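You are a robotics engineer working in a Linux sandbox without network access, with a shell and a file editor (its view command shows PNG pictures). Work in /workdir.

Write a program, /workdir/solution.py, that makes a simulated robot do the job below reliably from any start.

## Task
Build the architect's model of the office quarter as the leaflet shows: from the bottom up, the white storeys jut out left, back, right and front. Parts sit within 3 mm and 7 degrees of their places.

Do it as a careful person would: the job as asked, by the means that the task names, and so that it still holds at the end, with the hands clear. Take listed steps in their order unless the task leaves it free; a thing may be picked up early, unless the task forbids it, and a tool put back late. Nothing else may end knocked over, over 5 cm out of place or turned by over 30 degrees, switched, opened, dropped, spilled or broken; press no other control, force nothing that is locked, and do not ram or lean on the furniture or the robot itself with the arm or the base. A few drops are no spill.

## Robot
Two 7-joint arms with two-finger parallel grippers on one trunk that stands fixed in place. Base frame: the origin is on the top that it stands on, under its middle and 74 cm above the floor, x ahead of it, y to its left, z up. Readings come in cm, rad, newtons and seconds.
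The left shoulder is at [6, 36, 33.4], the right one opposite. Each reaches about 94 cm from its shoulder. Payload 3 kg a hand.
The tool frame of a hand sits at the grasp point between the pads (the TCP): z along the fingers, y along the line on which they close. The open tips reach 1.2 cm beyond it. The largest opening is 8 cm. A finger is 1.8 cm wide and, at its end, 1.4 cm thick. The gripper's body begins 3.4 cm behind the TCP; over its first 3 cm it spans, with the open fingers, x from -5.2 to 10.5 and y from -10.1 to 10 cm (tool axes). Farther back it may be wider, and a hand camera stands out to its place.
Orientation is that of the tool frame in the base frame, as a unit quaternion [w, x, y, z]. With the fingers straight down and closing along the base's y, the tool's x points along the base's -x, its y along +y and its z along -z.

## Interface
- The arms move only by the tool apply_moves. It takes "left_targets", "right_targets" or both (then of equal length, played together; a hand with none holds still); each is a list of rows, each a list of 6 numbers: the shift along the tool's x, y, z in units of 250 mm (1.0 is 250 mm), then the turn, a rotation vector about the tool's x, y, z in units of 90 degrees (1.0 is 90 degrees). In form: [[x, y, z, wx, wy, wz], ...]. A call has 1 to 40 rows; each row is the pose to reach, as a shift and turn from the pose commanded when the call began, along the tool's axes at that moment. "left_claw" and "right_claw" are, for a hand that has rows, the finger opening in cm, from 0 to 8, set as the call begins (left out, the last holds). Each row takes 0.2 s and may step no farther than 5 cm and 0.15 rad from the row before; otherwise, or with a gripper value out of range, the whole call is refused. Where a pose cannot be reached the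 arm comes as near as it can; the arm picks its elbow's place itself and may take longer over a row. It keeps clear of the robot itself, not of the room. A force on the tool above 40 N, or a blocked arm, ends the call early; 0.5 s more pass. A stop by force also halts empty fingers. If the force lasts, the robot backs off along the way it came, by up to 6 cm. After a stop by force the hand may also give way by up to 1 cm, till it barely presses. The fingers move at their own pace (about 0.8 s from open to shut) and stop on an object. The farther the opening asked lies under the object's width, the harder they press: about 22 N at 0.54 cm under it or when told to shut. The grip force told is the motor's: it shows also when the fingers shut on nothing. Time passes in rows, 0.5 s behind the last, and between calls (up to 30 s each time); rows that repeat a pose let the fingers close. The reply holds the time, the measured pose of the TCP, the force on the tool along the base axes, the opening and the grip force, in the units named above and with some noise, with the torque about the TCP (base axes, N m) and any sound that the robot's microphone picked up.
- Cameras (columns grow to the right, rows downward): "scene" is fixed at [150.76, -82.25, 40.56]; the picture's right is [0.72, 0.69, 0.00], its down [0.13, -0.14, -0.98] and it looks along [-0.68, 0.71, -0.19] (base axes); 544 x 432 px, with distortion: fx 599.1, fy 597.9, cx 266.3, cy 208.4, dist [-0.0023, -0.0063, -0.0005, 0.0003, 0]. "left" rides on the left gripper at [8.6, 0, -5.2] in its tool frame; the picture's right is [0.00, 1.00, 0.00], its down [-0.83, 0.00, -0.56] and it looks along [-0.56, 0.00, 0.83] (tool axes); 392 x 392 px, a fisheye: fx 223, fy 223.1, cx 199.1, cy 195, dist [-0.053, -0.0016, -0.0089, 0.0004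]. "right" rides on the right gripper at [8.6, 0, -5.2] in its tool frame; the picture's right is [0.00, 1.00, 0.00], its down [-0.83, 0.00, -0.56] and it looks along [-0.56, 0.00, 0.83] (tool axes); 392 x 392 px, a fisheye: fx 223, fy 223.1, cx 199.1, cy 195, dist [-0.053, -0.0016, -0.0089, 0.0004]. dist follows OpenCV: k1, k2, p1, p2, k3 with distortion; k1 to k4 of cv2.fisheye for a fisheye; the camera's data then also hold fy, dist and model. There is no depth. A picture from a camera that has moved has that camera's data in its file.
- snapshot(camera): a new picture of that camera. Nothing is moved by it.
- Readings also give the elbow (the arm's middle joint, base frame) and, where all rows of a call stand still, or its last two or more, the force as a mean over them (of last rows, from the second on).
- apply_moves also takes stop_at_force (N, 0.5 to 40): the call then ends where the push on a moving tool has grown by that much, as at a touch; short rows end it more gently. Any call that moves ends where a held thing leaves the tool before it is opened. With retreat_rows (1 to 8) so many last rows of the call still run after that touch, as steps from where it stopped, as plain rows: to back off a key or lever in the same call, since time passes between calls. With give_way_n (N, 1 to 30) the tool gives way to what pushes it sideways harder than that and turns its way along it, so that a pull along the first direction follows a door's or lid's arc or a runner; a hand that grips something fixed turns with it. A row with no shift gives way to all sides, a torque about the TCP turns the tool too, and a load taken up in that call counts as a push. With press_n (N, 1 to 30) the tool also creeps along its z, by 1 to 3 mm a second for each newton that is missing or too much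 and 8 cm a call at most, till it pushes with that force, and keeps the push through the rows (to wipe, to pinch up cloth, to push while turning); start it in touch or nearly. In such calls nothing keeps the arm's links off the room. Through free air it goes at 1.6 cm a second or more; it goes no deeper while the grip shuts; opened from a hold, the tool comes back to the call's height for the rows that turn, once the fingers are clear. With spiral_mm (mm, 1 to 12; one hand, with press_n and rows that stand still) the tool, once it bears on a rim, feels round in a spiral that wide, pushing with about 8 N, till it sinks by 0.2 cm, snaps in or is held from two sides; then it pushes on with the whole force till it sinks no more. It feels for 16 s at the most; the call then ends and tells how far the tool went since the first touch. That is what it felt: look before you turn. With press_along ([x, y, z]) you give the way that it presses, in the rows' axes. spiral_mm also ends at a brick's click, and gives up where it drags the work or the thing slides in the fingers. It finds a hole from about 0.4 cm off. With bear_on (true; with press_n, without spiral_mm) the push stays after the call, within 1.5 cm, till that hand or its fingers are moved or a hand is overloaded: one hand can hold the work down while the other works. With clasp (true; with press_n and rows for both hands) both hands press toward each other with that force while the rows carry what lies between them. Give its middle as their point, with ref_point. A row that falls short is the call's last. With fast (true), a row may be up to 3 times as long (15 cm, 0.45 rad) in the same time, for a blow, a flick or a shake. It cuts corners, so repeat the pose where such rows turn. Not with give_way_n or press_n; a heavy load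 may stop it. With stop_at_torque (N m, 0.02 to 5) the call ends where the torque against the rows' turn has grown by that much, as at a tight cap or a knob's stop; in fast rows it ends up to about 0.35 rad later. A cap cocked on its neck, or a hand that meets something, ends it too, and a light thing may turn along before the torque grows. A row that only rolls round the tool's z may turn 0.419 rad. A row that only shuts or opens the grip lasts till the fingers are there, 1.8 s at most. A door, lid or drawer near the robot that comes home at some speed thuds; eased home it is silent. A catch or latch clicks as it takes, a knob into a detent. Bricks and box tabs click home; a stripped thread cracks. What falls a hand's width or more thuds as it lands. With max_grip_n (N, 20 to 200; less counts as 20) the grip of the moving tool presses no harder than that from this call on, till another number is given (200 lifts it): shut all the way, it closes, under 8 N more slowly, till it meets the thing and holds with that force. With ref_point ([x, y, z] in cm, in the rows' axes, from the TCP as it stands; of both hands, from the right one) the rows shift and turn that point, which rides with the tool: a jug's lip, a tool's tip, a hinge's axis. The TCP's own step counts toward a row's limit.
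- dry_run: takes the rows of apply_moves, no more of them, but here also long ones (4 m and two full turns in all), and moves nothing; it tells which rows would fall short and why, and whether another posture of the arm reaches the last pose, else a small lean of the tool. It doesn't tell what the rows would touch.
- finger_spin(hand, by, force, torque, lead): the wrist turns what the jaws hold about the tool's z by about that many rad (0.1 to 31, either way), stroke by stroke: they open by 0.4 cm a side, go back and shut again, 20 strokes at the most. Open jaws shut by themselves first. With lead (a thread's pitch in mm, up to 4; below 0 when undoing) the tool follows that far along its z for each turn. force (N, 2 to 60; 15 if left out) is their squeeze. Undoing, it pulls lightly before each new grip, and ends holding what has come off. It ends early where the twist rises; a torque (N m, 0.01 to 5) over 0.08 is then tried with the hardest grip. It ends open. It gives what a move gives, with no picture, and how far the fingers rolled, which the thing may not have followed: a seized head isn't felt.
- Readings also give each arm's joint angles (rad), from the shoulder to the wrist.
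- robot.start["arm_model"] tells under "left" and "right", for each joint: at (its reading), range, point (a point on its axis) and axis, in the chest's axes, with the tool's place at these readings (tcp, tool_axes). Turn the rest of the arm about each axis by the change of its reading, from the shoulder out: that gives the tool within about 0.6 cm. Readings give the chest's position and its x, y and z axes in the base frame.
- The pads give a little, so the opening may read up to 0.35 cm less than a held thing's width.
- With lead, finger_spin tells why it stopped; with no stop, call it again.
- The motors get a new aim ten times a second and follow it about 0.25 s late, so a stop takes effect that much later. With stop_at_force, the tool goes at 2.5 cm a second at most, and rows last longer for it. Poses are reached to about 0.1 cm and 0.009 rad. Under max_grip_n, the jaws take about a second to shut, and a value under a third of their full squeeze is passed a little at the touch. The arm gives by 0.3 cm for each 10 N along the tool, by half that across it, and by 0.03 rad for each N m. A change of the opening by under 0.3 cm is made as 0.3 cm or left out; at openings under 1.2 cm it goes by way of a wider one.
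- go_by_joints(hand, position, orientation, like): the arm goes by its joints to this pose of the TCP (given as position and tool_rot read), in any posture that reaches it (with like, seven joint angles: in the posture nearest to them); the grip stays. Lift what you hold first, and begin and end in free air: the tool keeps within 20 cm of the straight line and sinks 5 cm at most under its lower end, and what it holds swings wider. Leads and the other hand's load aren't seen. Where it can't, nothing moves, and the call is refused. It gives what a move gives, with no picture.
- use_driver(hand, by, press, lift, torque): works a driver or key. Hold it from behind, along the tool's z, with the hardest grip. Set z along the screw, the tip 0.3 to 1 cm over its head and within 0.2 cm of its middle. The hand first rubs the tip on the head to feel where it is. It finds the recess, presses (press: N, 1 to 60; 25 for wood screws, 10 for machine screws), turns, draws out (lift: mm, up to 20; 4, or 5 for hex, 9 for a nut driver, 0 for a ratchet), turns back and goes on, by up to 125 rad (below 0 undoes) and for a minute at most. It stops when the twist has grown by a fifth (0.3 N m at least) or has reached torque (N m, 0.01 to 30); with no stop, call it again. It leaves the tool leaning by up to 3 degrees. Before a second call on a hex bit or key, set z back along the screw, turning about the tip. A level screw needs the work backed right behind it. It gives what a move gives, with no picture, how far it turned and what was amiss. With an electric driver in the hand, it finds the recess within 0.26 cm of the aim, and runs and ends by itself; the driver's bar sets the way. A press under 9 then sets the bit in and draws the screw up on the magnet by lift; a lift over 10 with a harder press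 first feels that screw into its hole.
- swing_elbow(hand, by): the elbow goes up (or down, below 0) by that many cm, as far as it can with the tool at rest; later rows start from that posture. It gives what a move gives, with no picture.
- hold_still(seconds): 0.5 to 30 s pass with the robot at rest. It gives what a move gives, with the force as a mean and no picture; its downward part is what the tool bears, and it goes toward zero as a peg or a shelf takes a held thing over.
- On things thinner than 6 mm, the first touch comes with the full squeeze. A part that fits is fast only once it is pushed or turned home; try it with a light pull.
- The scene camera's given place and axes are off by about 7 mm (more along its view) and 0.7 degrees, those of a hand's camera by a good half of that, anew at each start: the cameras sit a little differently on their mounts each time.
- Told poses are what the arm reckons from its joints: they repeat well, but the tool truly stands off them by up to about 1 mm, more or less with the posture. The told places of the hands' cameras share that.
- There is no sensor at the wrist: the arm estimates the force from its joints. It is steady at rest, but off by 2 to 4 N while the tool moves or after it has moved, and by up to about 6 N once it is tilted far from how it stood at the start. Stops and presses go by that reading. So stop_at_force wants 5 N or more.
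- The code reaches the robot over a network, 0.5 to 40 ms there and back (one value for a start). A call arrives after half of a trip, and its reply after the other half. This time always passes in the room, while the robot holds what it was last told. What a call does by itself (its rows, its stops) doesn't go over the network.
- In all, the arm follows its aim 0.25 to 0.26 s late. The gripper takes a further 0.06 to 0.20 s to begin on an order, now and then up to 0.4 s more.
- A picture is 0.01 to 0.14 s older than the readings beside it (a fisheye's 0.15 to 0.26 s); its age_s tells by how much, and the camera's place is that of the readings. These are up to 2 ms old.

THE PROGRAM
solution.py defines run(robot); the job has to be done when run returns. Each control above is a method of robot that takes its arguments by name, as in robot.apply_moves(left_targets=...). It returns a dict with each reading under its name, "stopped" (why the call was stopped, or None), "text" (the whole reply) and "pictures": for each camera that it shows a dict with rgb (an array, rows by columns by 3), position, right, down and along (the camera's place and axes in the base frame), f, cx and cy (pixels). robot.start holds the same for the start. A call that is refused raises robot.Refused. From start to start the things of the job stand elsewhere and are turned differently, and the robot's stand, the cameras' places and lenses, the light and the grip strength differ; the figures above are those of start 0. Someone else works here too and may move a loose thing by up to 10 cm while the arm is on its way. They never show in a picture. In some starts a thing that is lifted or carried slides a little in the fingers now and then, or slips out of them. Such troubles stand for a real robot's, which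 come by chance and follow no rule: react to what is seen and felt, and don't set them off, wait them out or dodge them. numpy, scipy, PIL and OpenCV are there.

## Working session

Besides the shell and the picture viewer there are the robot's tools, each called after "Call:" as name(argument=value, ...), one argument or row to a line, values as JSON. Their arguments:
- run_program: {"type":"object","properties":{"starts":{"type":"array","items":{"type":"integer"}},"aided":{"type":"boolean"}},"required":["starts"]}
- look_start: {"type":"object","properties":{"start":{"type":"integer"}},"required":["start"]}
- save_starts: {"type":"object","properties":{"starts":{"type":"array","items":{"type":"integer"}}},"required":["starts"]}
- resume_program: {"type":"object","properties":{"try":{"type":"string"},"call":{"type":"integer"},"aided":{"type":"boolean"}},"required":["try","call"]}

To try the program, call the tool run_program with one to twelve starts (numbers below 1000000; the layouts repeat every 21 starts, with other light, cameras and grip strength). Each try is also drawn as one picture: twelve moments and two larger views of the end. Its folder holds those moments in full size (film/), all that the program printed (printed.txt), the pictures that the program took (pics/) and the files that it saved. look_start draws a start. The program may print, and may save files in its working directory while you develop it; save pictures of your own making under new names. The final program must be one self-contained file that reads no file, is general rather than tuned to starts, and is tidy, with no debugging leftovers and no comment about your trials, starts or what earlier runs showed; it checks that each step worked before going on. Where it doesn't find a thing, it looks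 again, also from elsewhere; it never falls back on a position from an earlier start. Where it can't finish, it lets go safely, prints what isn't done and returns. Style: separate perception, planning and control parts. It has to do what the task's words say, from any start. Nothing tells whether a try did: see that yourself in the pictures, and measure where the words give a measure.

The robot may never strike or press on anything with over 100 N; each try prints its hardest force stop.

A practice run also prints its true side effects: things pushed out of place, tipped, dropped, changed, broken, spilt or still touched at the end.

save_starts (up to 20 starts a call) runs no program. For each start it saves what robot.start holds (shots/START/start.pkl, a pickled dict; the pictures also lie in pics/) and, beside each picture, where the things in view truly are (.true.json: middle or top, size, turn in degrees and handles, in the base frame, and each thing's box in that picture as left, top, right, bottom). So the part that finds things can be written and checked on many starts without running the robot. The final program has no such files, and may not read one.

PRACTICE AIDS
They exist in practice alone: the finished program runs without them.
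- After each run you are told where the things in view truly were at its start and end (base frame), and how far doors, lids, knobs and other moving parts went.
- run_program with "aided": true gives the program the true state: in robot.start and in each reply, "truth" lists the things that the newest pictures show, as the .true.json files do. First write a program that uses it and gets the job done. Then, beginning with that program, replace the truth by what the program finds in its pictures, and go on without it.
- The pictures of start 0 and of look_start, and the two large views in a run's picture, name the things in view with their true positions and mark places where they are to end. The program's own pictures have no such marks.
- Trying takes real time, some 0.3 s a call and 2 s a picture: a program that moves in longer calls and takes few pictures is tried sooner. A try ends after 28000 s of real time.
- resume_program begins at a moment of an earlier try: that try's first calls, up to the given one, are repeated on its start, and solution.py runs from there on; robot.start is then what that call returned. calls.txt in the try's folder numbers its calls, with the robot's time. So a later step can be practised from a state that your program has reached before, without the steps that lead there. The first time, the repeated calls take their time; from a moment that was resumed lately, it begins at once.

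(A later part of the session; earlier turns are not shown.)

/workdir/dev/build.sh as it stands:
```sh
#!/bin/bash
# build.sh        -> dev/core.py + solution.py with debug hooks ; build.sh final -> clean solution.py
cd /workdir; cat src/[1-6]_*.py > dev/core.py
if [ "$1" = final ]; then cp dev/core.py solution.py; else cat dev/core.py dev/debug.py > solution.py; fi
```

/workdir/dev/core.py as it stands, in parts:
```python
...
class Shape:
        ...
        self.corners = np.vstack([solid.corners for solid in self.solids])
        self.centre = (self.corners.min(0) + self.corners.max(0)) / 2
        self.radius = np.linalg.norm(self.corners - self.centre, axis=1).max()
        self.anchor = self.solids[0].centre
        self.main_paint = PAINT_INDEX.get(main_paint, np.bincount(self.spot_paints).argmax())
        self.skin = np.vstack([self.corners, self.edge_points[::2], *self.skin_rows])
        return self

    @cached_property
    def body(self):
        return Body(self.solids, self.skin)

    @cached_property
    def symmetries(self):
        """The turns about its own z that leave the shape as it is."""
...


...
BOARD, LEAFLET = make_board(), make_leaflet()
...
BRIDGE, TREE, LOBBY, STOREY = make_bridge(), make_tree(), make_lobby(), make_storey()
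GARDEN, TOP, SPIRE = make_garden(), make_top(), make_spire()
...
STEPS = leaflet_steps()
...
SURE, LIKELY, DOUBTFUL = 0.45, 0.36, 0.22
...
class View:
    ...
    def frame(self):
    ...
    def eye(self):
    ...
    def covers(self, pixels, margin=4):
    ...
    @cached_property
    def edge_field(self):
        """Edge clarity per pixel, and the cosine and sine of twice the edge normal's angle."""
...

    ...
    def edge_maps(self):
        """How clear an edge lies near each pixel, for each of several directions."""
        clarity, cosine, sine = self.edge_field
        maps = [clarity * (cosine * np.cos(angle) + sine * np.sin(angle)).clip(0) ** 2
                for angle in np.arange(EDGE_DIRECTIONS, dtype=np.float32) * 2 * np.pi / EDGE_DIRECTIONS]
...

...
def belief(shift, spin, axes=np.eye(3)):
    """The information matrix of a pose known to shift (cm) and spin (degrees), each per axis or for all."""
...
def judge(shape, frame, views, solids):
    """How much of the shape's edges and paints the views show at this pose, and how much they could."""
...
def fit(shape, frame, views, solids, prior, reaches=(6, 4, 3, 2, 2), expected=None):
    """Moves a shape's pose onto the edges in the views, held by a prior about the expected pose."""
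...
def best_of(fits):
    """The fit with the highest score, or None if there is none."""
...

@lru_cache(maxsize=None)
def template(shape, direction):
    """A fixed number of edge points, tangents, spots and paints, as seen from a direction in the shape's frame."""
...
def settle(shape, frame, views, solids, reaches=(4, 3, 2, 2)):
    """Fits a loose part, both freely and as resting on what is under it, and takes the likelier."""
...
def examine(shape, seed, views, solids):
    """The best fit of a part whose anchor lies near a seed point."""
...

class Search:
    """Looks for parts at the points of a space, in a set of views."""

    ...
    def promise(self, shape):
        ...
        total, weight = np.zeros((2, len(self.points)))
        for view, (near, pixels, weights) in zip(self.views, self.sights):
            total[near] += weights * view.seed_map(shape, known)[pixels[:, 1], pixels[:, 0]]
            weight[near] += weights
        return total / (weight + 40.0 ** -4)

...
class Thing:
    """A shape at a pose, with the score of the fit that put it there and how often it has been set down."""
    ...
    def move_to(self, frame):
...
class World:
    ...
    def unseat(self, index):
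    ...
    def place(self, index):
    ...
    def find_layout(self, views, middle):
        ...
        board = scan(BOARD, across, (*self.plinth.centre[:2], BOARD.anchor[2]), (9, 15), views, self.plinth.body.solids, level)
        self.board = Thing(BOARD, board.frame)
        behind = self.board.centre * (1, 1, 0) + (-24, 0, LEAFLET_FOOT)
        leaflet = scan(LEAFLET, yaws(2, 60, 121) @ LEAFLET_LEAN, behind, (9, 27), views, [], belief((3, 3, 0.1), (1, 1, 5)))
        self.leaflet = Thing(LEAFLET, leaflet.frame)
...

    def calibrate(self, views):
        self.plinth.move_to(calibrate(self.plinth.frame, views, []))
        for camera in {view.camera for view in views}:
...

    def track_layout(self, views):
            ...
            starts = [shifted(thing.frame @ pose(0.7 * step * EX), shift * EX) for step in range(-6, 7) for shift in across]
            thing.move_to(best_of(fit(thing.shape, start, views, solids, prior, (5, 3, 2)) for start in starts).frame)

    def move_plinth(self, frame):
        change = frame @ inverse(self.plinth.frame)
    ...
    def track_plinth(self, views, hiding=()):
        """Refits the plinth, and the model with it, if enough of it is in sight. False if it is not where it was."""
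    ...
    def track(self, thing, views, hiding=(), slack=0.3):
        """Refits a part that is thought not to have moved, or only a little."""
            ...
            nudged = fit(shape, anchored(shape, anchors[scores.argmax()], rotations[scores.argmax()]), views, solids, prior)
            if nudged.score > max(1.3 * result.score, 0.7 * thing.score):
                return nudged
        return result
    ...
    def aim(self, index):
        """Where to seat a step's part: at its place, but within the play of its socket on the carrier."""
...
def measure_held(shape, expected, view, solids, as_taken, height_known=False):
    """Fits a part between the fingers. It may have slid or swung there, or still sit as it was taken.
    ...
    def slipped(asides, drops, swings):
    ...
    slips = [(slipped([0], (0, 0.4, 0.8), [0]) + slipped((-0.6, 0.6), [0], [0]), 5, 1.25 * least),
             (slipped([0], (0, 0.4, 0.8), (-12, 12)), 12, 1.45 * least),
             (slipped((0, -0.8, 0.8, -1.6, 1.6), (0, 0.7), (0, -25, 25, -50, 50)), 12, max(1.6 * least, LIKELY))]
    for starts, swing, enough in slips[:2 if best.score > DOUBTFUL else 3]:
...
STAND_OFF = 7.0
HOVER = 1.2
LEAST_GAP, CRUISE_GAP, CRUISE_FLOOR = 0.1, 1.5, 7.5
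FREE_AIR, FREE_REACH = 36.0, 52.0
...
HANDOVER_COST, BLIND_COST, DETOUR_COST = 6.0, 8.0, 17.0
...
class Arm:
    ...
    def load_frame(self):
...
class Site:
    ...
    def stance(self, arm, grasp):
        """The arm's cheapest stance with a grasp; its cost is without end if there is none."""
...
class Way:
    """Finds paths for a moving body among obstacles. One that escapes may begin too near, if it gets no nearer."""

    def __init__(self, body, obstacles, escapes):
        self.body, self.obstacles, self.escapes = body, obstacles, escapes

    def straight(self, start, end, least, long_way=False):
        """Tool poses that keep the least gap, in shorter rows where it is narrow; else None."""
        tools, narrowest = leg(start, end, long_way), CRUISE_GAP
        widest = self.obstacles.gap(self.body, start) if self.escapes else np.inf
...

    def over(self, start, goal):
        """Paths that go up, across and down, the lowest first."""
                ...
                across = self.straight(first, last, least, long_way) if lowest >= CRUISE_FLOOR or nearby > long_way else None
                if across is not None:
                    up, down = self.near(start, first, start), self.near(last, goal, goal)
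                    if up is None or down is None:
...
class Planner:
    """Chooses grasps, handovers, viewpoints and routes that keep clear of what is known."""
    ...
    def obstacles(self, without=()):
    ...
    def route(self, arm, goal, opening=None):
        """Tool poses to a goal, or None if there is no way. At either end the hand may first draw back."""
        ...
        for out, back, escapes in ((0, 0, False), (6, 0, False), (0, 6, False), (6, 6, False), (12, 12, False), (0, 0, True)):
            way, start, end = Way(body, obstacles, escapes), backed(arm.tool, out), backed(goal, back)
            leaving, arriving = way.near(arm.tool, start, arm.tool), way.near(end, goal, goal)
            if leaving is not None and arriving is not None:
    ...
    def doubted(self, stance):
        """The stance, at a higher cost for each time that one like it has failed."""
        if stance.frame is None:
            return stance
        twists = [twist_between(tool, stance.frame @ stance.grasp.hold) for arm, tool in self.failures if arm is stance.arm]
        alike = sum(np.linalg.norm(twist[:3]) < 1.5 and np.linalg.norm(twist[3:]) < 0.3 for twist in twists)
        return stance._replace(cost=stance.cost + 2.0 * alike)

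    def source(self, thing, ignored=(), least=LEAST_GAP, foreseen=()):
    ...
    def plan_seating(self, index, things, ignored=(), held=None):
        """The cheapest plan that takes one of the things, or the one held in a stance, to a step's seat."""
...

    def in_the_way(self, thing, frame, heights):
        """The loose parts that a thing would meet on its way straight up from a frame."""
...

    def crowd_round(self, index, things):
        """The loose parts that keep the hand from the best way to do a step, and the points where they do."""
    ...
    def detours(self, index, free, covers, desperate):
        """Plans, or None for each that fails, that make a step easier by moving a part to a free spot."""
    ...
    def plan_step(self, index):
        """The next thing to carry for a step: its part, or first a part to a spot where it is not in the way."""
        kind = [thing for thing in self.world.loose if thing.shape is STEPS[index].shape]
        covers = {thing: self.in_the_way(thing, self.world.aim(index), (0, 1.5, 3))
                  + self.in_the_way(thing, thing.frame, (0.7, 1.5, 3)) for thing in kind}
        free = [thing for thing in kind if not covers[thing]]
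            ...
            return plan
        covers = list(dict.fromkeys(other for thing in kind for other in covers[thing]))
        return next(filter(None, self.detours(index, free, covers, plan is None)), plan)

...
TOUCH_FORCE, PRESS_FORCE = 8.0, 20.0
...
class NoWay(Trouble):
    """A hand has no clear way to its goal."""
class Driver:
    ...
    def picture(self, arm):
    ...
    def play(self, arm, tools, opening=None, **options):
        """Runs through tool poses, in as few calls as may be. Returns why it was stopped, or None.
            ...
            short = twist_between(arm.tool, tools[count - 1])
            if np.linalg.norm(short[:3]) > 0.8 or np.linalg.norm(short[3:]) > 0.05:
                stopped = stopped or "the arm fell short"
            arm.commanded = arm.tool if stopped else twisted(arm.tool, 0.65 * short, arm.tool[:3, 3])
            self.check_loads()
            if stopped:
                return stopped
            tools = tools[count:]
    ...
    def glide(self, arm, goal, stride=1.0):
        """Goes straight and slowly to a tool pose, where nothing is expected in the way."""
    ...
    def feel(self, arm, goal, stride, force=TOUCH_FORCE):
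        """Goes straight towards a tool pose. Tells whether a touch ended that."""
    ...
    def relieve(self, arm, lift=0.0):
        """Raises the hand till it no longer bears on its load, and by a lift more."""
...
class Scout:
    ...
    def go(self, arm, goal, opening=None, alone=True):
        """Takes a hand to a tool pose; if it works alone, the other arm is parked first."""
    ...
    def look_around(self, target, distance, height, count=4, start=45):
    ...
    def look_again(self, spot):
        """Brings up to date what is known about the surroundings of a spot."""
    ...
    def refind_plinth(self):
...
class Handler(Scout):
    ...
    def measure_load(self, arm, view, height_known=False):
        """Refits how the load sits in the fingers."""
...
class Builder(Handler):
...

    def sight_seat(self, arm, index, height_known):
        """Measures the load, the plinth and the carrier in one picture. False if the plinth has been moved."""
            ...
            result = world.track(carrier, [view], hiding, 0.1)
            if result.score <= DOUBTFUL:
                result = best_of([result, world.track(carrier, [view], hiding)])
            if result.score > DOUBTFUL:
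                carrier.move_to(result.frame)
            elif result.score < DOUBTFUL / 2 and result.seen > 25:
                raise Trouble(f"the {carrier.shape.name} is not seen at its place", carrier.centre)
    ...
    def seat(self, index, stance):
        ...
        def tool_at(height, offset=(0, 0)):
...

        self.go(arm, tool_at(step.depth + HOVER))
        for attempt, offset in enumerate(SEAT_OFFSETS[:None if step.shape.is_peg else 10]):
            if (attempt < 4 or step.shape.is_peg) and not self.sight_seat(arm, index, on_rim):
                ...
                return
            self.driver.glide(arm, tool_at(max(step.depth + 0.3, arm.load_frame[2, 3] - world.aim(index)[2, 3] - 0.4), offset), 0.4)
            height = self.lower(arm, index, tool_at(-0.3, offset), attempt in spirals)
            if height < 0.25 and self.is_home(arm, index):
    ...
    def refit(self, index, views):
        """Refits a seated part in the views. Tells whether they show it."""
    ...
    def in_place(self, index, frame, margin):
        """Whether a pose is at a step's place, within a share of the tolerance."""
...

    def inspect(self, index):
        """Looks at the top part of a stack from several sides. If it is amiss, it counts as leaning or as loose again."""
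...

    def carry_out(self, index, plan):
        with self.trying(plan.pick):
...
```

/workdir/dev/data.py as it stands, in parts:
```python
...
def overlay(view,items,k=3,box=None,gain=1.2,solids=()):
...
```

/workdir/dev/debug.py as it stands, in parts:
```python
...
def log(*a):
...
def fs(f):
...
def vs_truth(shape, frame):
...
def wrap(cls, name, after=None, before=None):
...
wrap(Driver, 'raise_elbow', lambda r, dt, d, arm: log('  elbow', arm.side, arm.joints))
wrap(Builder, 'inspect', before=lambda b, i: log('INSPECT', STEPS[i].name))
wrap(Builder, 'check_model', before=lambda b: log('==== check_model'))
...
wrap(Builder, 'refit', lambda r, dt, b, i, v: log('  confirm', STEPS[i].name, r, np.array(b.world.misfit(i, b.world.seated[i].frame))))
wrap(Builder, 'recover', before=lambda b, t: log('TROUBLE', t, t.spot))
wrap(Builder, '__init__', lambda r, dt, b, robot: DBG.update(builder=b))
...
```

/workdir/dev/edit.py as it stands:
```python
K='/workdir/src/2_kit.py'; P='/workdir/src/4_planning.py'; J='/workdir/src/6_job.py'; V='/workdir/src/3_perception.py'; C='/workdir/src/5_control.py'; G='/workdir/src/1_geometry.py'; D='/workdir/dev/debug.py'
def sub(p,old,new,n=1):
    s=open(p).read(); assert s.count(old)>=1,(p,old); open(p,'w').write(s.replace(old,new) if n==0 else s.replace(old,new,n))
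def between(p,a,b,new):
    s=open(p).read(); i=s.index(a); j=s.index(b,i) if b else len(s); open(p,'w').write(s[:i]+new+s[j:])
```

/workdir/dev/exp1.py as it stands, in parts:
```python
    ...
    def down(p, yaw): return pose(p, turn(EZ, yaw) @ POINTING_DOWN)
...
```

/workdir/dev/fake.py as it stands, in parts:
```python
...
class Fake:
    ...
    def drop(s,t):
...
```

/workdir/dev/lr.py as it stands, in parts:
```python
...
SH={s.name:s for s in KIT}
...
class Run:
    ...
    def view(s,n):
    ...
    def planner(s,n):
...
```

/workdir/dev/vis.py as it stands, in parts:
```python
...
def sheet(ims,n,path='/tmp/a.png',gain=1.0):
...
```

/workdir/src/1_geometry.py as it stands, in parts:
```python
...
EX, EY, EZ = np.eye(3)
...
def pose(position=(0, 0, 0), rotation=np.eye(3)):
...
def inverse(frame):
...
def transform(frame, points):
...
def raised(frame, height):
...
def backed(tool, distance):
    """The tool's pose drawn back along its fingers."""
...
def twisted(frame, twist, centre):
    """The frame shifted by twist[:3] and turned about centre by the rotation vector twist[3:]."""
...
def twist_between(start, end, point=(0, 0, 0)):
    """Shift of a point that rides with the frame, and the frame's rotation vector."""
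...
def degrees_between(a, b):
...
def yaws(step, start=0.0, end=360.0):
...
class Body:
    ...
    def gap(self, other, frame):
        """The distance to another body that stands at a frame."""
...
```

```bash
cd /workdir/dev; cp -r ../src /tmp/src_018; cat > /tmp/e.py <<'E'
from edit import *
# memory
sub(V,"    @cached_property\n    def edge_field","    def edge_field")
sub(V,"= self.edge_field\n","= self.edge_field()\n",0)
sub(V,"@lru_cache(maxsize=None)\ndef template","@lru_cache(maxsize=1000)\ndef template")
sub(V,"""        for view, (near, pixels, weights) in zip(self.views, self.sights):
""","""        for view, (near, pixels, weights) in zip(self.views, self.sights):
            view.paint_maps.clear()
""")
# board flip
sub(V,"""        self.board = Thing(BOARD, board.frame)
""","""        self.board = Thing(BOARD, board.frame)
        self.turn_board(views)
""")
sub(V,'''    def calibrate(self, views):
        self.plinth.move_to''','''    def turn_board(self, views):
        """Turns the board, whose outline is the same both ways round, so that most of its rack is borne out."""
        fits = [fit(BOARD, self.board.frame @ pose((0, 0, 0), rotation), views, self.solids(self.board),
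                    belief((0.5, 0.5, 0.05), (0.1, 0.1, 1)), (5, 3, 2)) for rotation in yaws(180)]
        self.board.move_to(max(fits, key=lambda result: result.score * result.seen).frame)

    def calibrate(self, views):
        self.plinth.move_to''')
sub(V,'''            thing.move_to(best_of(fit(thing.shape, start, views, solids, prior, (5, 3, 2)) for start in starts).frame)
''','''            thing.move_to(best_of(fit(thing.shape, start, views, solids, prior, (5, 3, 2)) for start in starts).frame)
        self.turn_board(views)
''')
# nudged fits need as much evidence
sub(V,"            if nudged.score > max(1.3 * result.score, 0.7 * thing.score):","            if nudged.score > max(1.3 * result.score, 0.7 * thing.score) and nudged.seen > 0.6 * result.seen:")
# long slides
sub(V,"""             (slipped([0], (0, 0.4, 0.8), (-12, 12)), 12, 1.45 * least),
""","""             (slipped([0], (0, 0.4, 0.8), (-12, 12)) + slipped([0], (1.2, 1.6, 2.0, 2.4), (0, -8, 8)), 12, 1.45 * least),
""")
# doubt
sub(P,"""        twists = [twist_between(tool, stance.frame @ stance.grasp.hold) for arm, tool in self.failures if arm is stance.arm]
        alike = sum(np.linalg.norm(twist[:3]) < 1.5 and np.linalg.norm(twist[3:]) < 0.3 for twist in twists)
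        return stance._replace(cost=stance.cost + 2.0 * alike)
""","""        twists = [(arm, twist_between(tool, stance.frame @ stance.grasp.hold)) for arm, tool in self.failures]
        doubt = sum(2.0 if arm is stance.arm and np.linalg.norm(twist[3:]) < 0.3 else 0.7
                    for arm, twist in twists if np.linalg.norm(twist[:3]) < 1.5)
        return stance._replace(cost=stance.cost + doubt)
""")
sub(P,'"""The stance, at a higher cost for each time that one like it has failed."""','"""The stance, at a higher cost for each time that one at its place has failed, and more so if it was alike."""')
# room for a load that slides down
sub(P,"HOVER = 1.2\n","HOVER, HIGH_HOVER, LONGEST_SLIDE = 1.2, 3.5, 2.4\n")
sub(P,'''    """Finds paths for a moving body among obstacles. One that escapes may begin too near, if it gets no nearer."""

    def __init__(self, body, obstacles, escapes):
        self.body, self.obstacles, self.escapes = body, obstacles, escapes
''','''    """Finds paths for a moving body among obstacles. One that escapes may begin too near, if it gets no nearer.

    On its way across, the body stays clear even if it hangs lower by the droop.
    """

    def __init__(self, body, obstacles, escapes, droop=0.0):
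        self.body, self.obstacles, self.escapes, self.droop = body, obstacles, escapes, droop
''')
sub(P,"""                if across is not None:
                    up, down""","""                if across is not None and (nearby or self.clear_below(across)):
                    up, down""")
sub(P,'''    def over(self, start, goal):''','''    def clear_below(self, tools):
        return not self.droop or all(self.obstacles.gap(self.body, raised(tool, -self.droop)) >= LEAST_GAP for tool in tools)

    def over(self, start, goal):''')
sub(P,"""            way, start, end = Way(body, obstacles, escapes), backed(arm.tool, out), backed(goal, back)
""","""            way = Way(body, obstacles, escapes, LONGEST_SLIDE if arm.load and not escapes else 0.0)
            start, end = backed(arm.tool, out), backed(goal, back)
""")
# topmost covers
sub(P,'''    def crowd_round(self, index, things):''','''    def uppermost(self, things):
        """The things and all that lies on them, from the top down."""
        pile = list(dict.fromkeys(things))
        for thing in pile:
            pile += [other for other in self.in_the_way(thing, thing.frame, LIFTS) if other not in pile]
        return sorted(pile, key=lambda thing: -thing.centre[2])

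    def crowd_round(self, index, things):''')
sub(P,"self.in_the_way(thing, thing.frame, (0.7, 1.5, 3)) for thing in kind}","self.in_the_way(thing, thing.frame, LIFTS) for thing in kind}")
sub(P,"        covers = list(dict.fromkeys(other for thing in kind for other in covers[thing]))\n","        covers = self.uppermost(other for thing in kind for other in covers[thing])\n")
sub(P,"LEAST_GAP, CRUISE_GAP, CRUISE_FLOOR","LIFTS = 0.7, 1.5, 3.0\nLEAST_GAP, CRUISE_GAP, CRUISE_FLOOR")
# control: a blocked arm keeps its aim
sub(C,"""            if np.linalg.norm(short[:3]) > 0.8 or np.linalg.norm(short[3:]) > 0.05:
                stopped = stopped or "the arm fell short"
            arm.commanded = arm.tool if stopped else twisted(arm.tool, 0.65 * short, arm.tool[:3, 3])
""","""            arm.commanded = arm.tool if stopped else twisted(arm.tool, 0.65 * short, arm.tool[:3, 3])
            if not stopped and (np.linalg.norm(short[:3]) > 0.8 or np.linalg.norm(short[3:]) > 0.05):
                stopped, arm.commanded = "the arm fell short", tools[count - 1] if arm.bearing > TOUCH_FORCE else arm.tool
""")
# job
sub(J,"""            if result.score <= DOUBTFUL:
                result = best_of([result, world.track(carrier, [view], hiding)])
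            if result.score > DOUBTFUL:
                carrier.move_to(result.frame)
""","""            if result.score <= DOUBTFUL:
                result = best_of([result, world.track(carrier, [view], hiding, 0.2)])
            if result.score > DOUBTFUL and self.in_place(STEPS[index].carrier, result.frame, 1.5):
                carrier.move_to(result.frame)
""")
sub(J,"""        self.go(arm, tool_at(step.depth + HOVER))
""","""        self.go(arm, tool_at(step.depth + HIGH_HOVER))
        self.measure_load(arm, self.driver.picture(arm))
        self.come_down(arm, tool_at(step.depth + HOVER))
""")
sub(J,"""            self.driver.glide(arm, tool_at(max(step.depth + 0.3, arm.load_frame[2, 3] - world.aim(index)[2, 3] - 0.4), offset), 0.4)
""","""            self.driver.feel(arm, tool_at(max(step.depth + 0.3, arm.load_frame[2, 3] - world.aim(index)[2, 3] - 0.4), offset), 0.4)
""")
sub(J,'''    def sight_seat(self, arm, index, height_known):''','''    def come_down(self, arm, goal):
        """Brings a load to a tool pose close by, and stays off anything that it touches sooner than thought."""
        tools = self.planner.route(arm, goal)
        if tools is None:
            raise NoWay(f"the {arm.side} hand has no clear way down")
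        if self.driver.play(arm, tools + [goal] * 2, stop_at_force=TOUCH_FORCE):
            self.driver.relieve(arm, HOVER)

    def sight_seat(self, arm, index, height_known):''')
between(J,"    def inspect(self, index):","    def carry_out(",'''    def inspect(self, index, change=np.eye(4)):
        """Looks at the top part of a stack from several sides. If it is amiss, it counts as leaning or as loose again.

        The change is how the part above it has turned out to be moved.
        """
        world, thing = self.world, self.world.seated[index]
        views = self.look_around(thing.centre, 12, 11, 3)
        if not world.track_plinth(views):
            self.refind_plinth()
        world.leaning.discard(index)
        seen = self.refit(index, views)
        if len(views) < 2 or seen and self.in_place(index, thing.frame, 0.9):
            return
        if seen and thing.shape is TREE and self.in_place(index, thing.frame, 3):
            print(f"{STEPS[index].name}: it leans in its hole.")
            world.leaning.add(index)
            return
        solids = world.solids(thing)
        right = fit(thing.shape, world.place(index), views, solids, belief(0.08, 1.5))
        other = locate_near(thing.shape, [thing.frame, change @ thing.frame], views, solids)
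        least = DOUBTFUL / 2 if thing.shape is SPIRE else DOUBTFUL
        if self.in_place(index, right.frame, 1) and right.score > max(least, 0.9 * other.score):
            thing.move_to(right.frame)
            return
        print(f"{STEPS[index].name}: it does not sit right.")
        world.loose.append(world.unseat(index))
        if other.score > DOUBTFUL:
            change = other.frame @ inverse(thing.frame)
            thing.move_to(other.frame)
        if STEPS[index].carrier is not None:
            self.inspect(STEPS[index].carrier, change)
        if other.score <= DOUBTFUL:
            self.look_again(thing.centre)

''')
sub(V,"class Search:",'''def locate_near(shape, frames, views, solids):
    """The best fit of a part at or near one of some poses, turned about its own axis as little as may be."""
    anchor = transform(frames[0], shape.anchor)
    best = best_of(settle(shape, frame, views, solids) for frame in frames)
    for shift in (0 * EX, EX, -EX, EY, -EY):
        if best.score <= SURE:
            best = best_of([best, examine(shape, anchor + 2 * shift, views, solids)])
    variants = best.frame @ shape.symmetries
    return best._replace(frame=variants[np.einsum("rij,ij->r", variants[:, :3, :3], frames[0][:3, :3]).argmax()])


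class Search:''')
sub(D,"before=lambda b, i: log('INSPECT'","before=lambda b, i, *a: log('INSPECT'")
sub(D,"wrap(Builder, 'recover'","wrap(None, 'locate_near', lambda r, dt, shape, *a: log('  located %.2f %.0fs' % (r.score, dt), fs(r.frame), vs_truth(shape, r.frame)))\nwrap(Builder, 'recover'")
E
PYTHONPATH=. python3 /tmp/e.py; cd ..; bash dev/build.sh; grep -n "def yaws" -A4 src/1_geometry.py; cd dev
cat > t_x.py <<'E'
from lr import *
np.set_printoptions(precision=2,suppress=True,linewidth=200)
import time
r=Run('018_start65')
def tr(n,shape,f):
    c=transform(f,shape.centre); t=min([t for t in r.P[n]['truth'] if shape.name in t['name']],key=lambda t:np.linalg.norm(c-t['centre']))
    return c-t['centre'],t['tilt'],round(degrees_between(f[:3,2],EZ),1)
n=137; q=r.P[n]['arms']['right']; ex=q['tool']@inverse(q['load'][1])
f=measure_held(STOREY,ex,r.view(n),r.world(n).solids(),ex); print('held',f.score,tr(n,STOREY,f.frame))
for ns in ([151,152,153],[166,167,168]):
    print([r.P[n]['caller'][-3] for n in ns])
    W=r.world(ns[0]); views=[r.view(n) for n in ns]; change=np.eye(4)
    for i in (13,12,11,10):
        if i==12 and ns[0]==166: ns=[169,170,171]; views=[r.view(n) for n in ns]
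        th=W.seated[i]; t=time.time(); solids=W.solids(th)
        right=fit(th.shape,W.place(i),views,solids,belief(0.08,1.5))
        o=locate_near(th.shape,[th.frame,change@th.frame],views,solids)
        print(i,'right %.2f other %.2f %.0fs'%(right.score,o.score,time.time()-t),tr(ns[0],th.shape,o.frame))
        W.loose.append(W.unseat(i))
        if o.score>DOUBTFUL: change=o.frame@inverse(th.frame); th.move_to(o.frame)
_,arms,_=r.planner(ns[0]); Pl=Planner(W,arms)
for k in range(5):
    p=Pl.plan_step(10); print(p and (p.thing.shape.name,p.thing.centre,p.cost,p.seats))
    if not p or p.seats: break
    p.thing.move_to(p.drop.frame); p.thing.moves+=1
E
OMP_NUM_THREADS=1 python3 t_x.py
```

```text
92:def yaws(step, start=0.0, end=360.0):
93-    return np.array([turn(EZ, yaw) for yaw in np.arange(start, end, step)])
94-
95-
96-def grid(middle, reach, step):
held 0.5791915108589123 (array([ 0.02,  0.04, -0.01]), 8, np.float64(7.0))
['inspect', 'inspect', 'inspect']
13 right 0.12 other 0.48 2s (array([ 0.05, -0.03, -0.01]), 11, np.float64(10.9))
12 right 0.15 other 0.22 1s (array([ 0.02, -0.03, -0.02]), 11, np.float64(11.0))
11 right 0.15 other 0.23 0s (array([-0.01, -0.03, -0.06]), 11, np.float64(10.4))
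10 right 0.04 other 0.18 0s (array([ 0.2 , -0.21, -0.55]), 11, np.float64(0.0))
['inspect', 'inspect', 'inspect']
13 right 0.11 other 0.46 1s (array([ 0.04, -0.04, -0.03]), 11, np.float64(11.0))
12 right 0.14 other 0.20 0s (array([ 0.01, -0.02, -0.01]), 11, np.float64(10.6))
11 right 0.13 other 0.03 0s (array([ 0.01, -0.01, -0.08]), 11, np.float64(11.4))
10 right 0.10 other 0.05 0s (array([ 0.79, -0.2 , -0.58]), 11, np.float64(5.3))
('storey', array([43.24,  8.46, 11.57]), np.float64(2.7238733364561973), False)
('storey', array([44.08,  7.11,  8.84]), np.float64(2.266813790987511), False)
('storey', array([45.37,  5.9 ,  6.41]), np.float64(3.9252955943578383), False)
('lobby block', array([45.34,  7.17,  4.13]), np.float64(1.058496041293876), True)
```

```bash
cd /workdir/dev; cat > /tmp/e.py <<'E'
from edit import *
sub(V,"    best = best_of(settle(shape, frame, views, solids) for frame in frames)\n","    best = best_of(fit(shape, frame, views, solids, belief(0.3, 4)) for frame in frames)\n")
between(P,"    def in_the_way(","    def uppermost(",'''    def in_the_way(self, shape, frame, heights):
        """The loose parts that a shape would meet on its way straight up from a frame."""
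        return [other for other in self.world.loose
                if min(other.body.gap(shape.body, raised(frame, height)) for height in heights)
                < (min(other.body.gap(shape.body, frame), 0) - 0.2 if heights[0] else 0.2)]

''')
sub(P,"self.in_the_way(thing, thing.frame, LIFTS) if other not in pile","self.in_the_way(thing.shape, thing.frame, LIFTS) if other not in pile")
between(P,"        kind = [thing for thing in self.world.loose if thing.shape is STEPS[index].shape]\n        covers",None,'''        shape = STEPS[index].shape
        on_seat = self.in_the_way(shape, self.world.aim(index), (0, 1.5, 3))
        covers = {thing: [other for other in on_seat + self.in_the_way(shape, thing.frame, LIFTS) if other is not thing]
                  for thing in self.world.loose if thing.shape is shape}
        free = [thing for thing in covers if not covers[thing]]
        plan = self.plan_seating(index, free)
        if plan and plan.cost < DETOUR_COST:
            return plan
        pile = self.uppermost(itertools.chain(*covers.values()) if covers else on_seat)
        return next(filter(None, self.detours(index, free, pile, plan is None)), plan)


''')
E
PYTHONPATH=. python3 /tmp/e.py; cd ..; bash dev/build.sh; cd dev; OMP_NUM_THREADS=1 python3 t_x.py
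cat > t_held2.py <<'E'
from lr import *
import sys
from multiprocessing import Pool
def one(d):
    r=Run(d); out=[]
    for n,p in enumerate(r.P):
        q=p['arms'][p['side']]
        if not q['load'] or not set(p['caller'])&{'sight_seat','put_down','seat'} and p['caller'][-1]!='hand_over': continue
        shape=SH[q['load'][0]]; expected=q['tool']@inverse(q['load'][1]); view=r.view(n); solids=r.world(n).solids()
        T=[t for t in p['truth'] or [] if shape.name in t['name']]
        c=transform(expected,shape.centre); t=min(T,key=lambda t:np.linalg.norm(c-t['centre']),default=None)
        f=measure_held(shape,expected,view,solids,expected)
        mv=np.linalg.norm(transform(f.frame,shape.centre)-c)
        err=np.linalg.norm(transform(f.frame,shape.centre)-t['centre']) if t and np.linalg.norm(c-t['centre'])<3 else np.nan
        out.append((d[-11:],n,shape.name,p['caller'][-1],round(f.score,2),round(mv,2),round(err,2)))
    return out
if __name__=='__main__':
    O=sum(Pool(2).map(one,sorted(glob.glob('/workdir/runs/'+sys.argv[1])),1),[]); print(len(O))
    for o in O:
        if o[5]>0.6 or o[6]>0.3: print(*o)
E
OMP_NUM_THREADS=1 timeout 500 python3 t_held2.py '01[78]_*'
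```

```text
held 0.5791915108589123 (array([ 0.02,  0.04, -0.01]), 8, np.float64(7.0))
['inspect', 'inspect', 'inspect']
13 right 0.12 other 0.48 3s (array([ 0.05, -0.03, -0.01]), 11, np.float64(10.9))
12 right 0.15 other 0.50 0s (array([ 0.01, -0.03, -0.02]), 11, np.float64(10.9))
11 right 0.15 other 0.47 0s (array([-0.01, -0.03, -0.07]), 11, np.float64(10.5))
10 right 0.04 other 0.31 1s (array([ 0.07, -0.02, -0.04]), 11, np.float64(10.7))
['inspect', 'inspect', 'inspect']
13 right 0.11 other 0.46 1s (array([ 0.04, -0.04, -0.03]), 11, np.float64(11.0))
12 right 0.14 other 0.48 0s (array([ 0.01, -0.02, -0.01]), 11, np.float64(10.6))
11 right 0.12 other 0.49 0s (array([ 0.01, -0.01, -0.07]), 11, np.float64(11.1))
10 right 0.05 other 0.34 1s (array([ 0.07,  0.02, -0.05]), 11, np.float64(10.8))
('storey', array([43.24,  8.46, 11.57]), np.float64(2.4146344638966433), False)
('storey', array([42.51,  7.18,  8.99]), np.float64(2.7512162052934457), False)
('storey', array([44.31,  5.89,  6.83]), np.float64(4.092525955897486), False)
('lobby block', array([44.77,  7.22,  4.65]), np.float64(1.9844823079801048), True)
688
017_start49 96 tree hand_over 0.3 0.01 0.33
017_start49 134 storey sight_seat 0.32 0.05 0.78
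017_start49 135 storey sight_seat 0.37 0.02 0.74
017_start49 136 storey sight_seat 0.37 0.02 0.71
017_start49 145 storey sight_seat 0.39 0.05 0.78
017_start49 146 storey sight_seat 0.39 0.01 0.8
017_start49 147 storey sight_seat 0.38 0.0 0.83
017_start49 148 storey sight_seat 0.4 0.02 0.83
017_start49 149 storey put_down 0.56 0.03 0.81
017_start51 74 tree stands_home 0.15 0.64 nan
017_start56 89 tree sight_seat 0.07 0.0 0.68
017_start56 90 tree stands_home 0.15 0.64 0.62
017_start56 91 tree sight_seat 0.16 0.01 0.59
017_start56 92 tree stands_home 0.16 0.13 0.67
017_start57 123 spire sight_seat 0.31 1.07 0.99
018_start65 137 storey put_down 0.58 1.63 0.04
```

```bash
cd /workdir; grep -n "p124\] *held\|p125\] *held" runs/017_start57/log.txt | cut -c1-200; cd dev; cat > t_x.py <<'E'
from lr import *
np.set_printoptions(precision=2,suppress=True,linewidth=200)
r=Run('017_start57'); n=123; p=r.P[n]; q=p['arms'][p['side']]; ex=q['tool']@inverse(q['load'][1])
v=r.view(n); so=r.world(n).solids()
f=measure_held(SPIRE,ex,v,so,ex); print(f.score,f.seen,twist_between(ex,f.frame,SPIRE.centre))
g=judge(SPIRE,ex,[v],so); print(g.score,g.seen)
vis.sheet([overlay(v,[(SPIRE,x)],4,(130,170,270,330)) for x in (ex,f.frame)],2)
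E
OMP_NUM_THREADS=1 python3 t_x.py
```

```text
474:[3082 c440 p124]   held spire score 0.15 moved(tool) [-0.  0. -0.] [-0.13 -0.06 -0.5 ] truth d [ 0.   -0.    0.08] tilt 0/0.6 dyaw 0.0
0.30738364535518403 10.187822586310062 [-0.2  -0.18 -1.04 -0.08  0.07  0.  ]
0.15645381173516804 13.169822064091509Traceback (most recent call last):
  File "/workdir/dev/t_x.py", line 7, in <module>
    vis.sheet([overlay(v,[(SPIRE,x)],4,(130,170,270,330)) for x in (ex,f.frame)],2)
               ~~~~~~~^^^^^^^^^^^^^^^^^^^^^^^^^^^^^^^^^^^
  File "/workdir/dev/data.py", line 23, in overlay
    x0,y0=(np.clip(c-r,0,392-2*r)*k).astype(int); im=im[y0:y0+2*r*k,x0:x0+2*r*k]
    ^^^^^
TypeError: cannot unpack non-iterable numpy.int64 object
```

View /tmp/a.png

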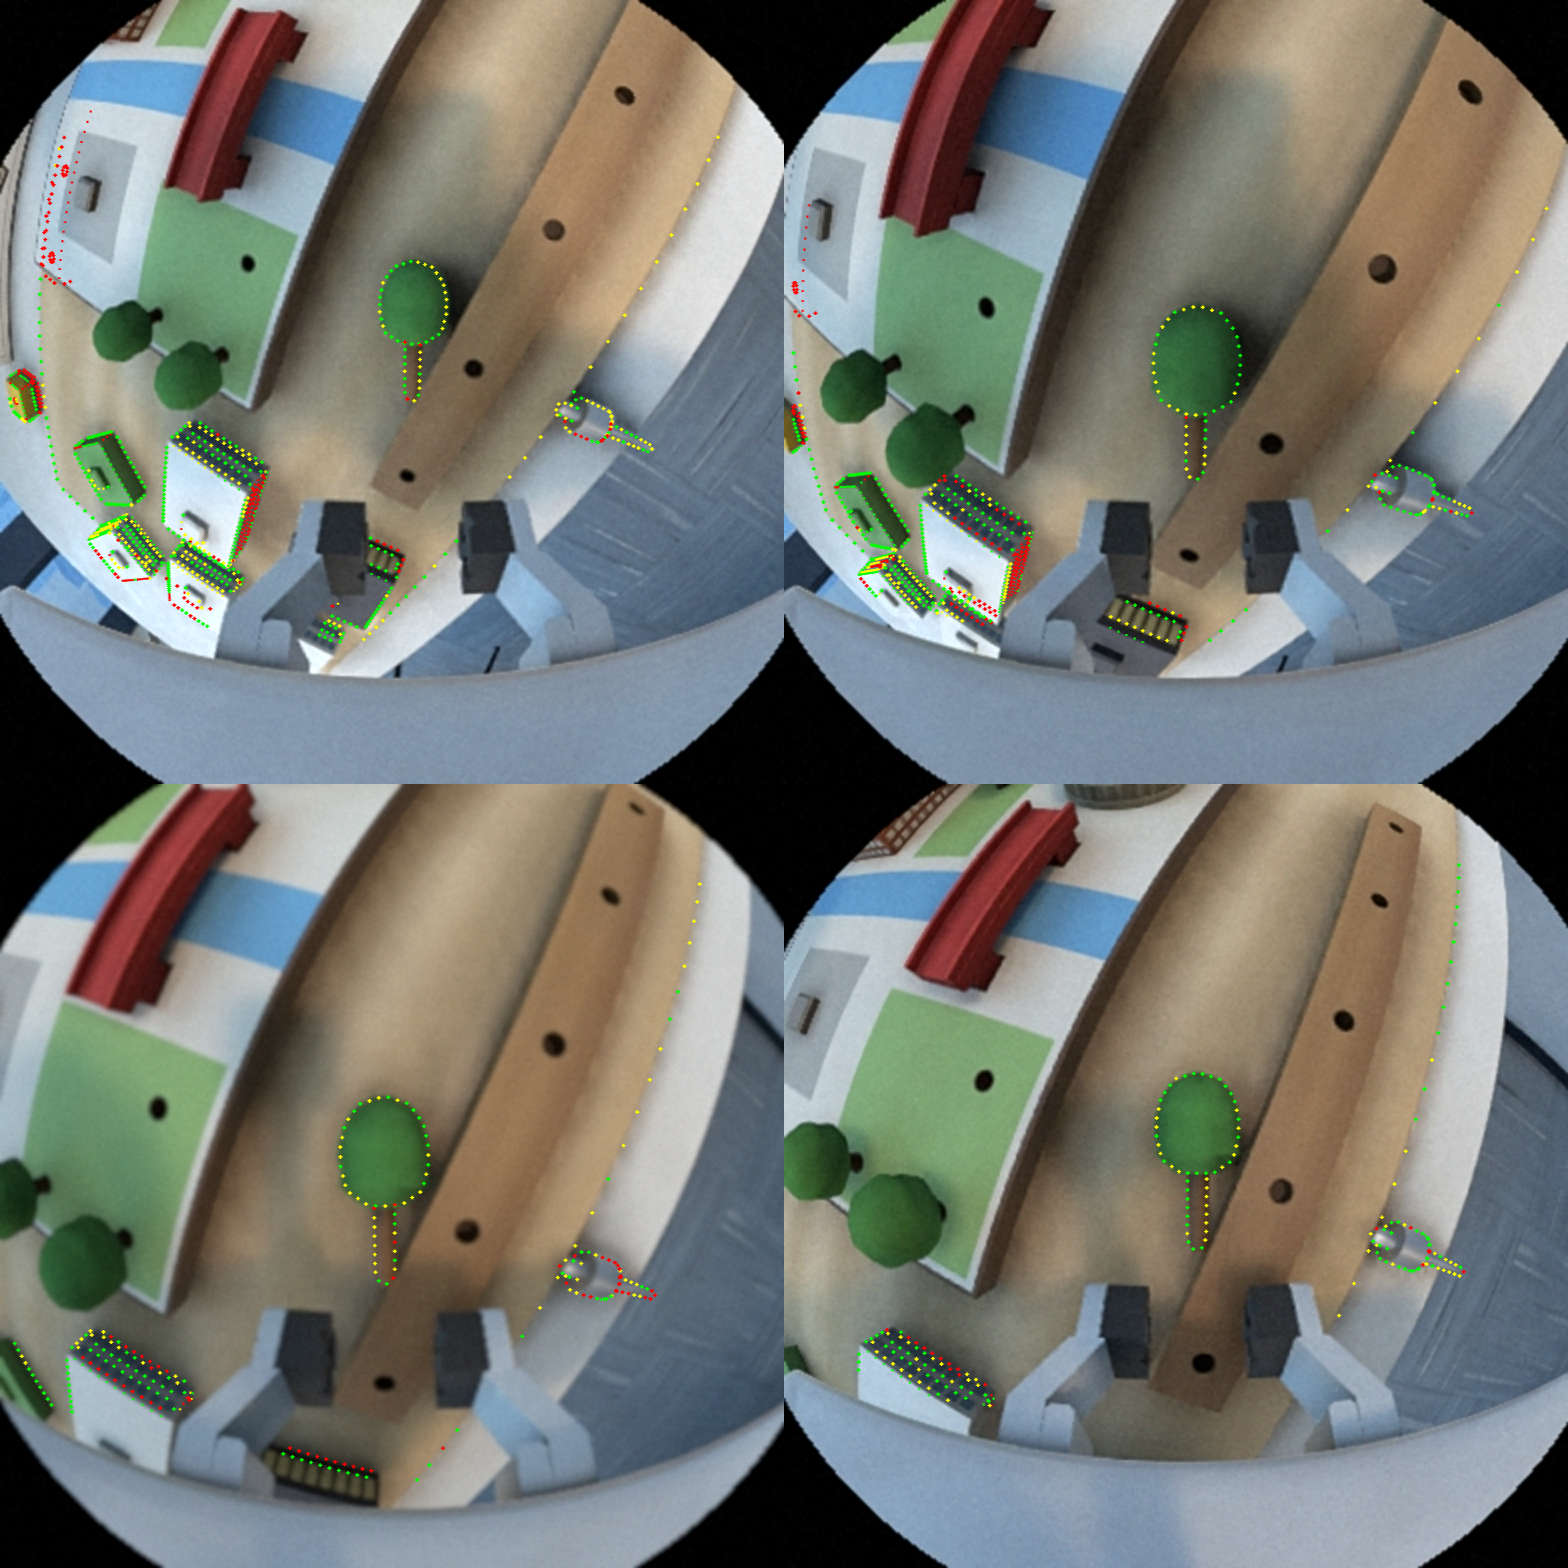

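```bash
cd /workdir; wc -l src/*; grep -n "def measure_held" -A95 src/3_perception.py
```

```text
   192 src/1_geometry.py
   395 src/2_kit.py
   850 src/3_perception.py
   644 src/4_planning.py
   151 src/5_control.py
   616 src/6_job.py
  2848 total
824:def measure_held(shape, expected, view, solids, as_taken, height_known=False):
825-    """Fits a part between the fingers. It may have slid or swung there, or still sit as it was taken.
826-
827-    The larger a slip, the better it has to explain the picture; more so for the spire, which mirrors its surroundings.
828-    """
829-    axes, tilt = view.tool[:3, :3], 4 if shape.is_peg else 1.5
830-
831-    def best_from(starts, shift, swing, reaches):
832-        prior = belief(shift, (tilt, swing, tilt), axes) + belief((9, 9, 0.02 if height_known else 9), 90)
833-        return best_of(fit(shape, start, [view], solids, prior, reaches) for start in starts)
834-
835-    def slipped(asides, drops, swings):
836-        return [twisted(expected, np.r_[aside * axes[:, 0] - drop * EZ, np.radians(swing) * axes[:, 1]], view.tool[:3, 3])
837-                for aside, drop, swing in itertools.product(asides, [0] if height_known else drops, swings)]
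838-
839-    best, first = (best_from([start], (0.15, 0.05, 0.08), tilt + 1, (5, 3, 2, 2)) for start in (expected, as_taken))
840-    if first.score > 1.1 * best.score and not height_known:
841-        best = first
842-    least = max(best.score, DOUBTFUL / 2) * (1.35 if shape is SPIRE else 1)
843-    slips = [(slipped([0], (0, 0.4, 0.8), [0]) + slipped((-0.6, 0.6), [0], [0]), 5, 1.25 * least),
844-             (slipped([0], (0, 0.4, 0.8), (-12, 12)) + slipped([0], (1.2, 1.6, 2.0, 2.4), (0, -8, 8)), 12, 1.45 * least),
845-             (slipped((0, -0.8, 0.8, -1.6, 1.6), (0, 0.7), (0, -25, 25, -50, 50)), 12, max(1.6 * least, LIKELY))]
846-    for starts, swing, enough in slips[:2 if best.score > DOUBTFUL else 3]:
847-        slid = best_from(starts, (0.4, 0.06, 0.4), swing, (7, 4, 3, 2, 2))
848-        if slid.score > max(enough, 1.15 * best.score):
849-            best = slid
850-    return best
```

```bash
cd /workdir/dev; cat > /tmp/e.py <<'EOF'
from edit import *
sub(V, """    slips = [(slipped([0], (0, 0.4, 0.8), [0]) + slipped((-0.6, 0.6), [0], [0]), 5, 1.25 * least),
             (slipped([0], (0, 0.4, 0.8), (-12, 12)) + slipped([0], (1.2, 1.6, 2.0, 2.4), (0, -8, 8)), 12, 1.45 * least),
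""", """    long_slides = [] if shape.is_peg else slipped([0], (1.2, 1.6, 2.0, 2.4), (0, -8, 8))
    slips = [(slipped([0], (0, 0.4, 0.8), [0]) + slipped((-0.6, 0.6), [0], [0]), 5, 1.25 * least),
             (slipped([0], (0, 0.4, 0.8), (-12, 12)) + long_slides, 12, 1.45 * least),
""")
EOF
PYTHONPATH=. python3 /tmp/e.py; cd ..; bash dev/build.sh; cd dev; (time OMP_NUM_THREADS=1 timeout 560 python3 t_held2.py '01[78]_*') 2>&1 | tail -30
```

```text
688
017_start49 96 tree hand_over 0.3 0.01 0.33
017_start49 134 storey sight_seat 0.32 0.05 0.78
017_start49 135 storey sight_seat 0.37 0.02 0.74
017_start49 136 storey sight_seat 0.37 0.02 0.71
017_start49 145 storey sight_seat 0.39 0.05 0.78
017_start49 146 storey sight_seat 0.39 0.01 0.8
017_start49 147 storey sight_seat 0.38 0.0 0.83
017_start49 148 storey sight_seat 0.4 0.02 0.83
017_start49 149 storey put_down 0.56 0.03 0.81
017_start51 74 tree stands_home 0.15 0.64 nan
017_start56 89 tree sight_seat 0.07 0.0 0.68
017_start56 90 tree stands_home 0.15 0.64 0.62
017_start56 91 tree sight_seat 0.16 0.01 0.59
017_start56 92 tree stands_home 0.16 0.13 0.67
018_start65 137 storey put_down 0.58 1.63 0.04

real	2m43.468s
user	5m16.739s
sys	0m1.551s
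```

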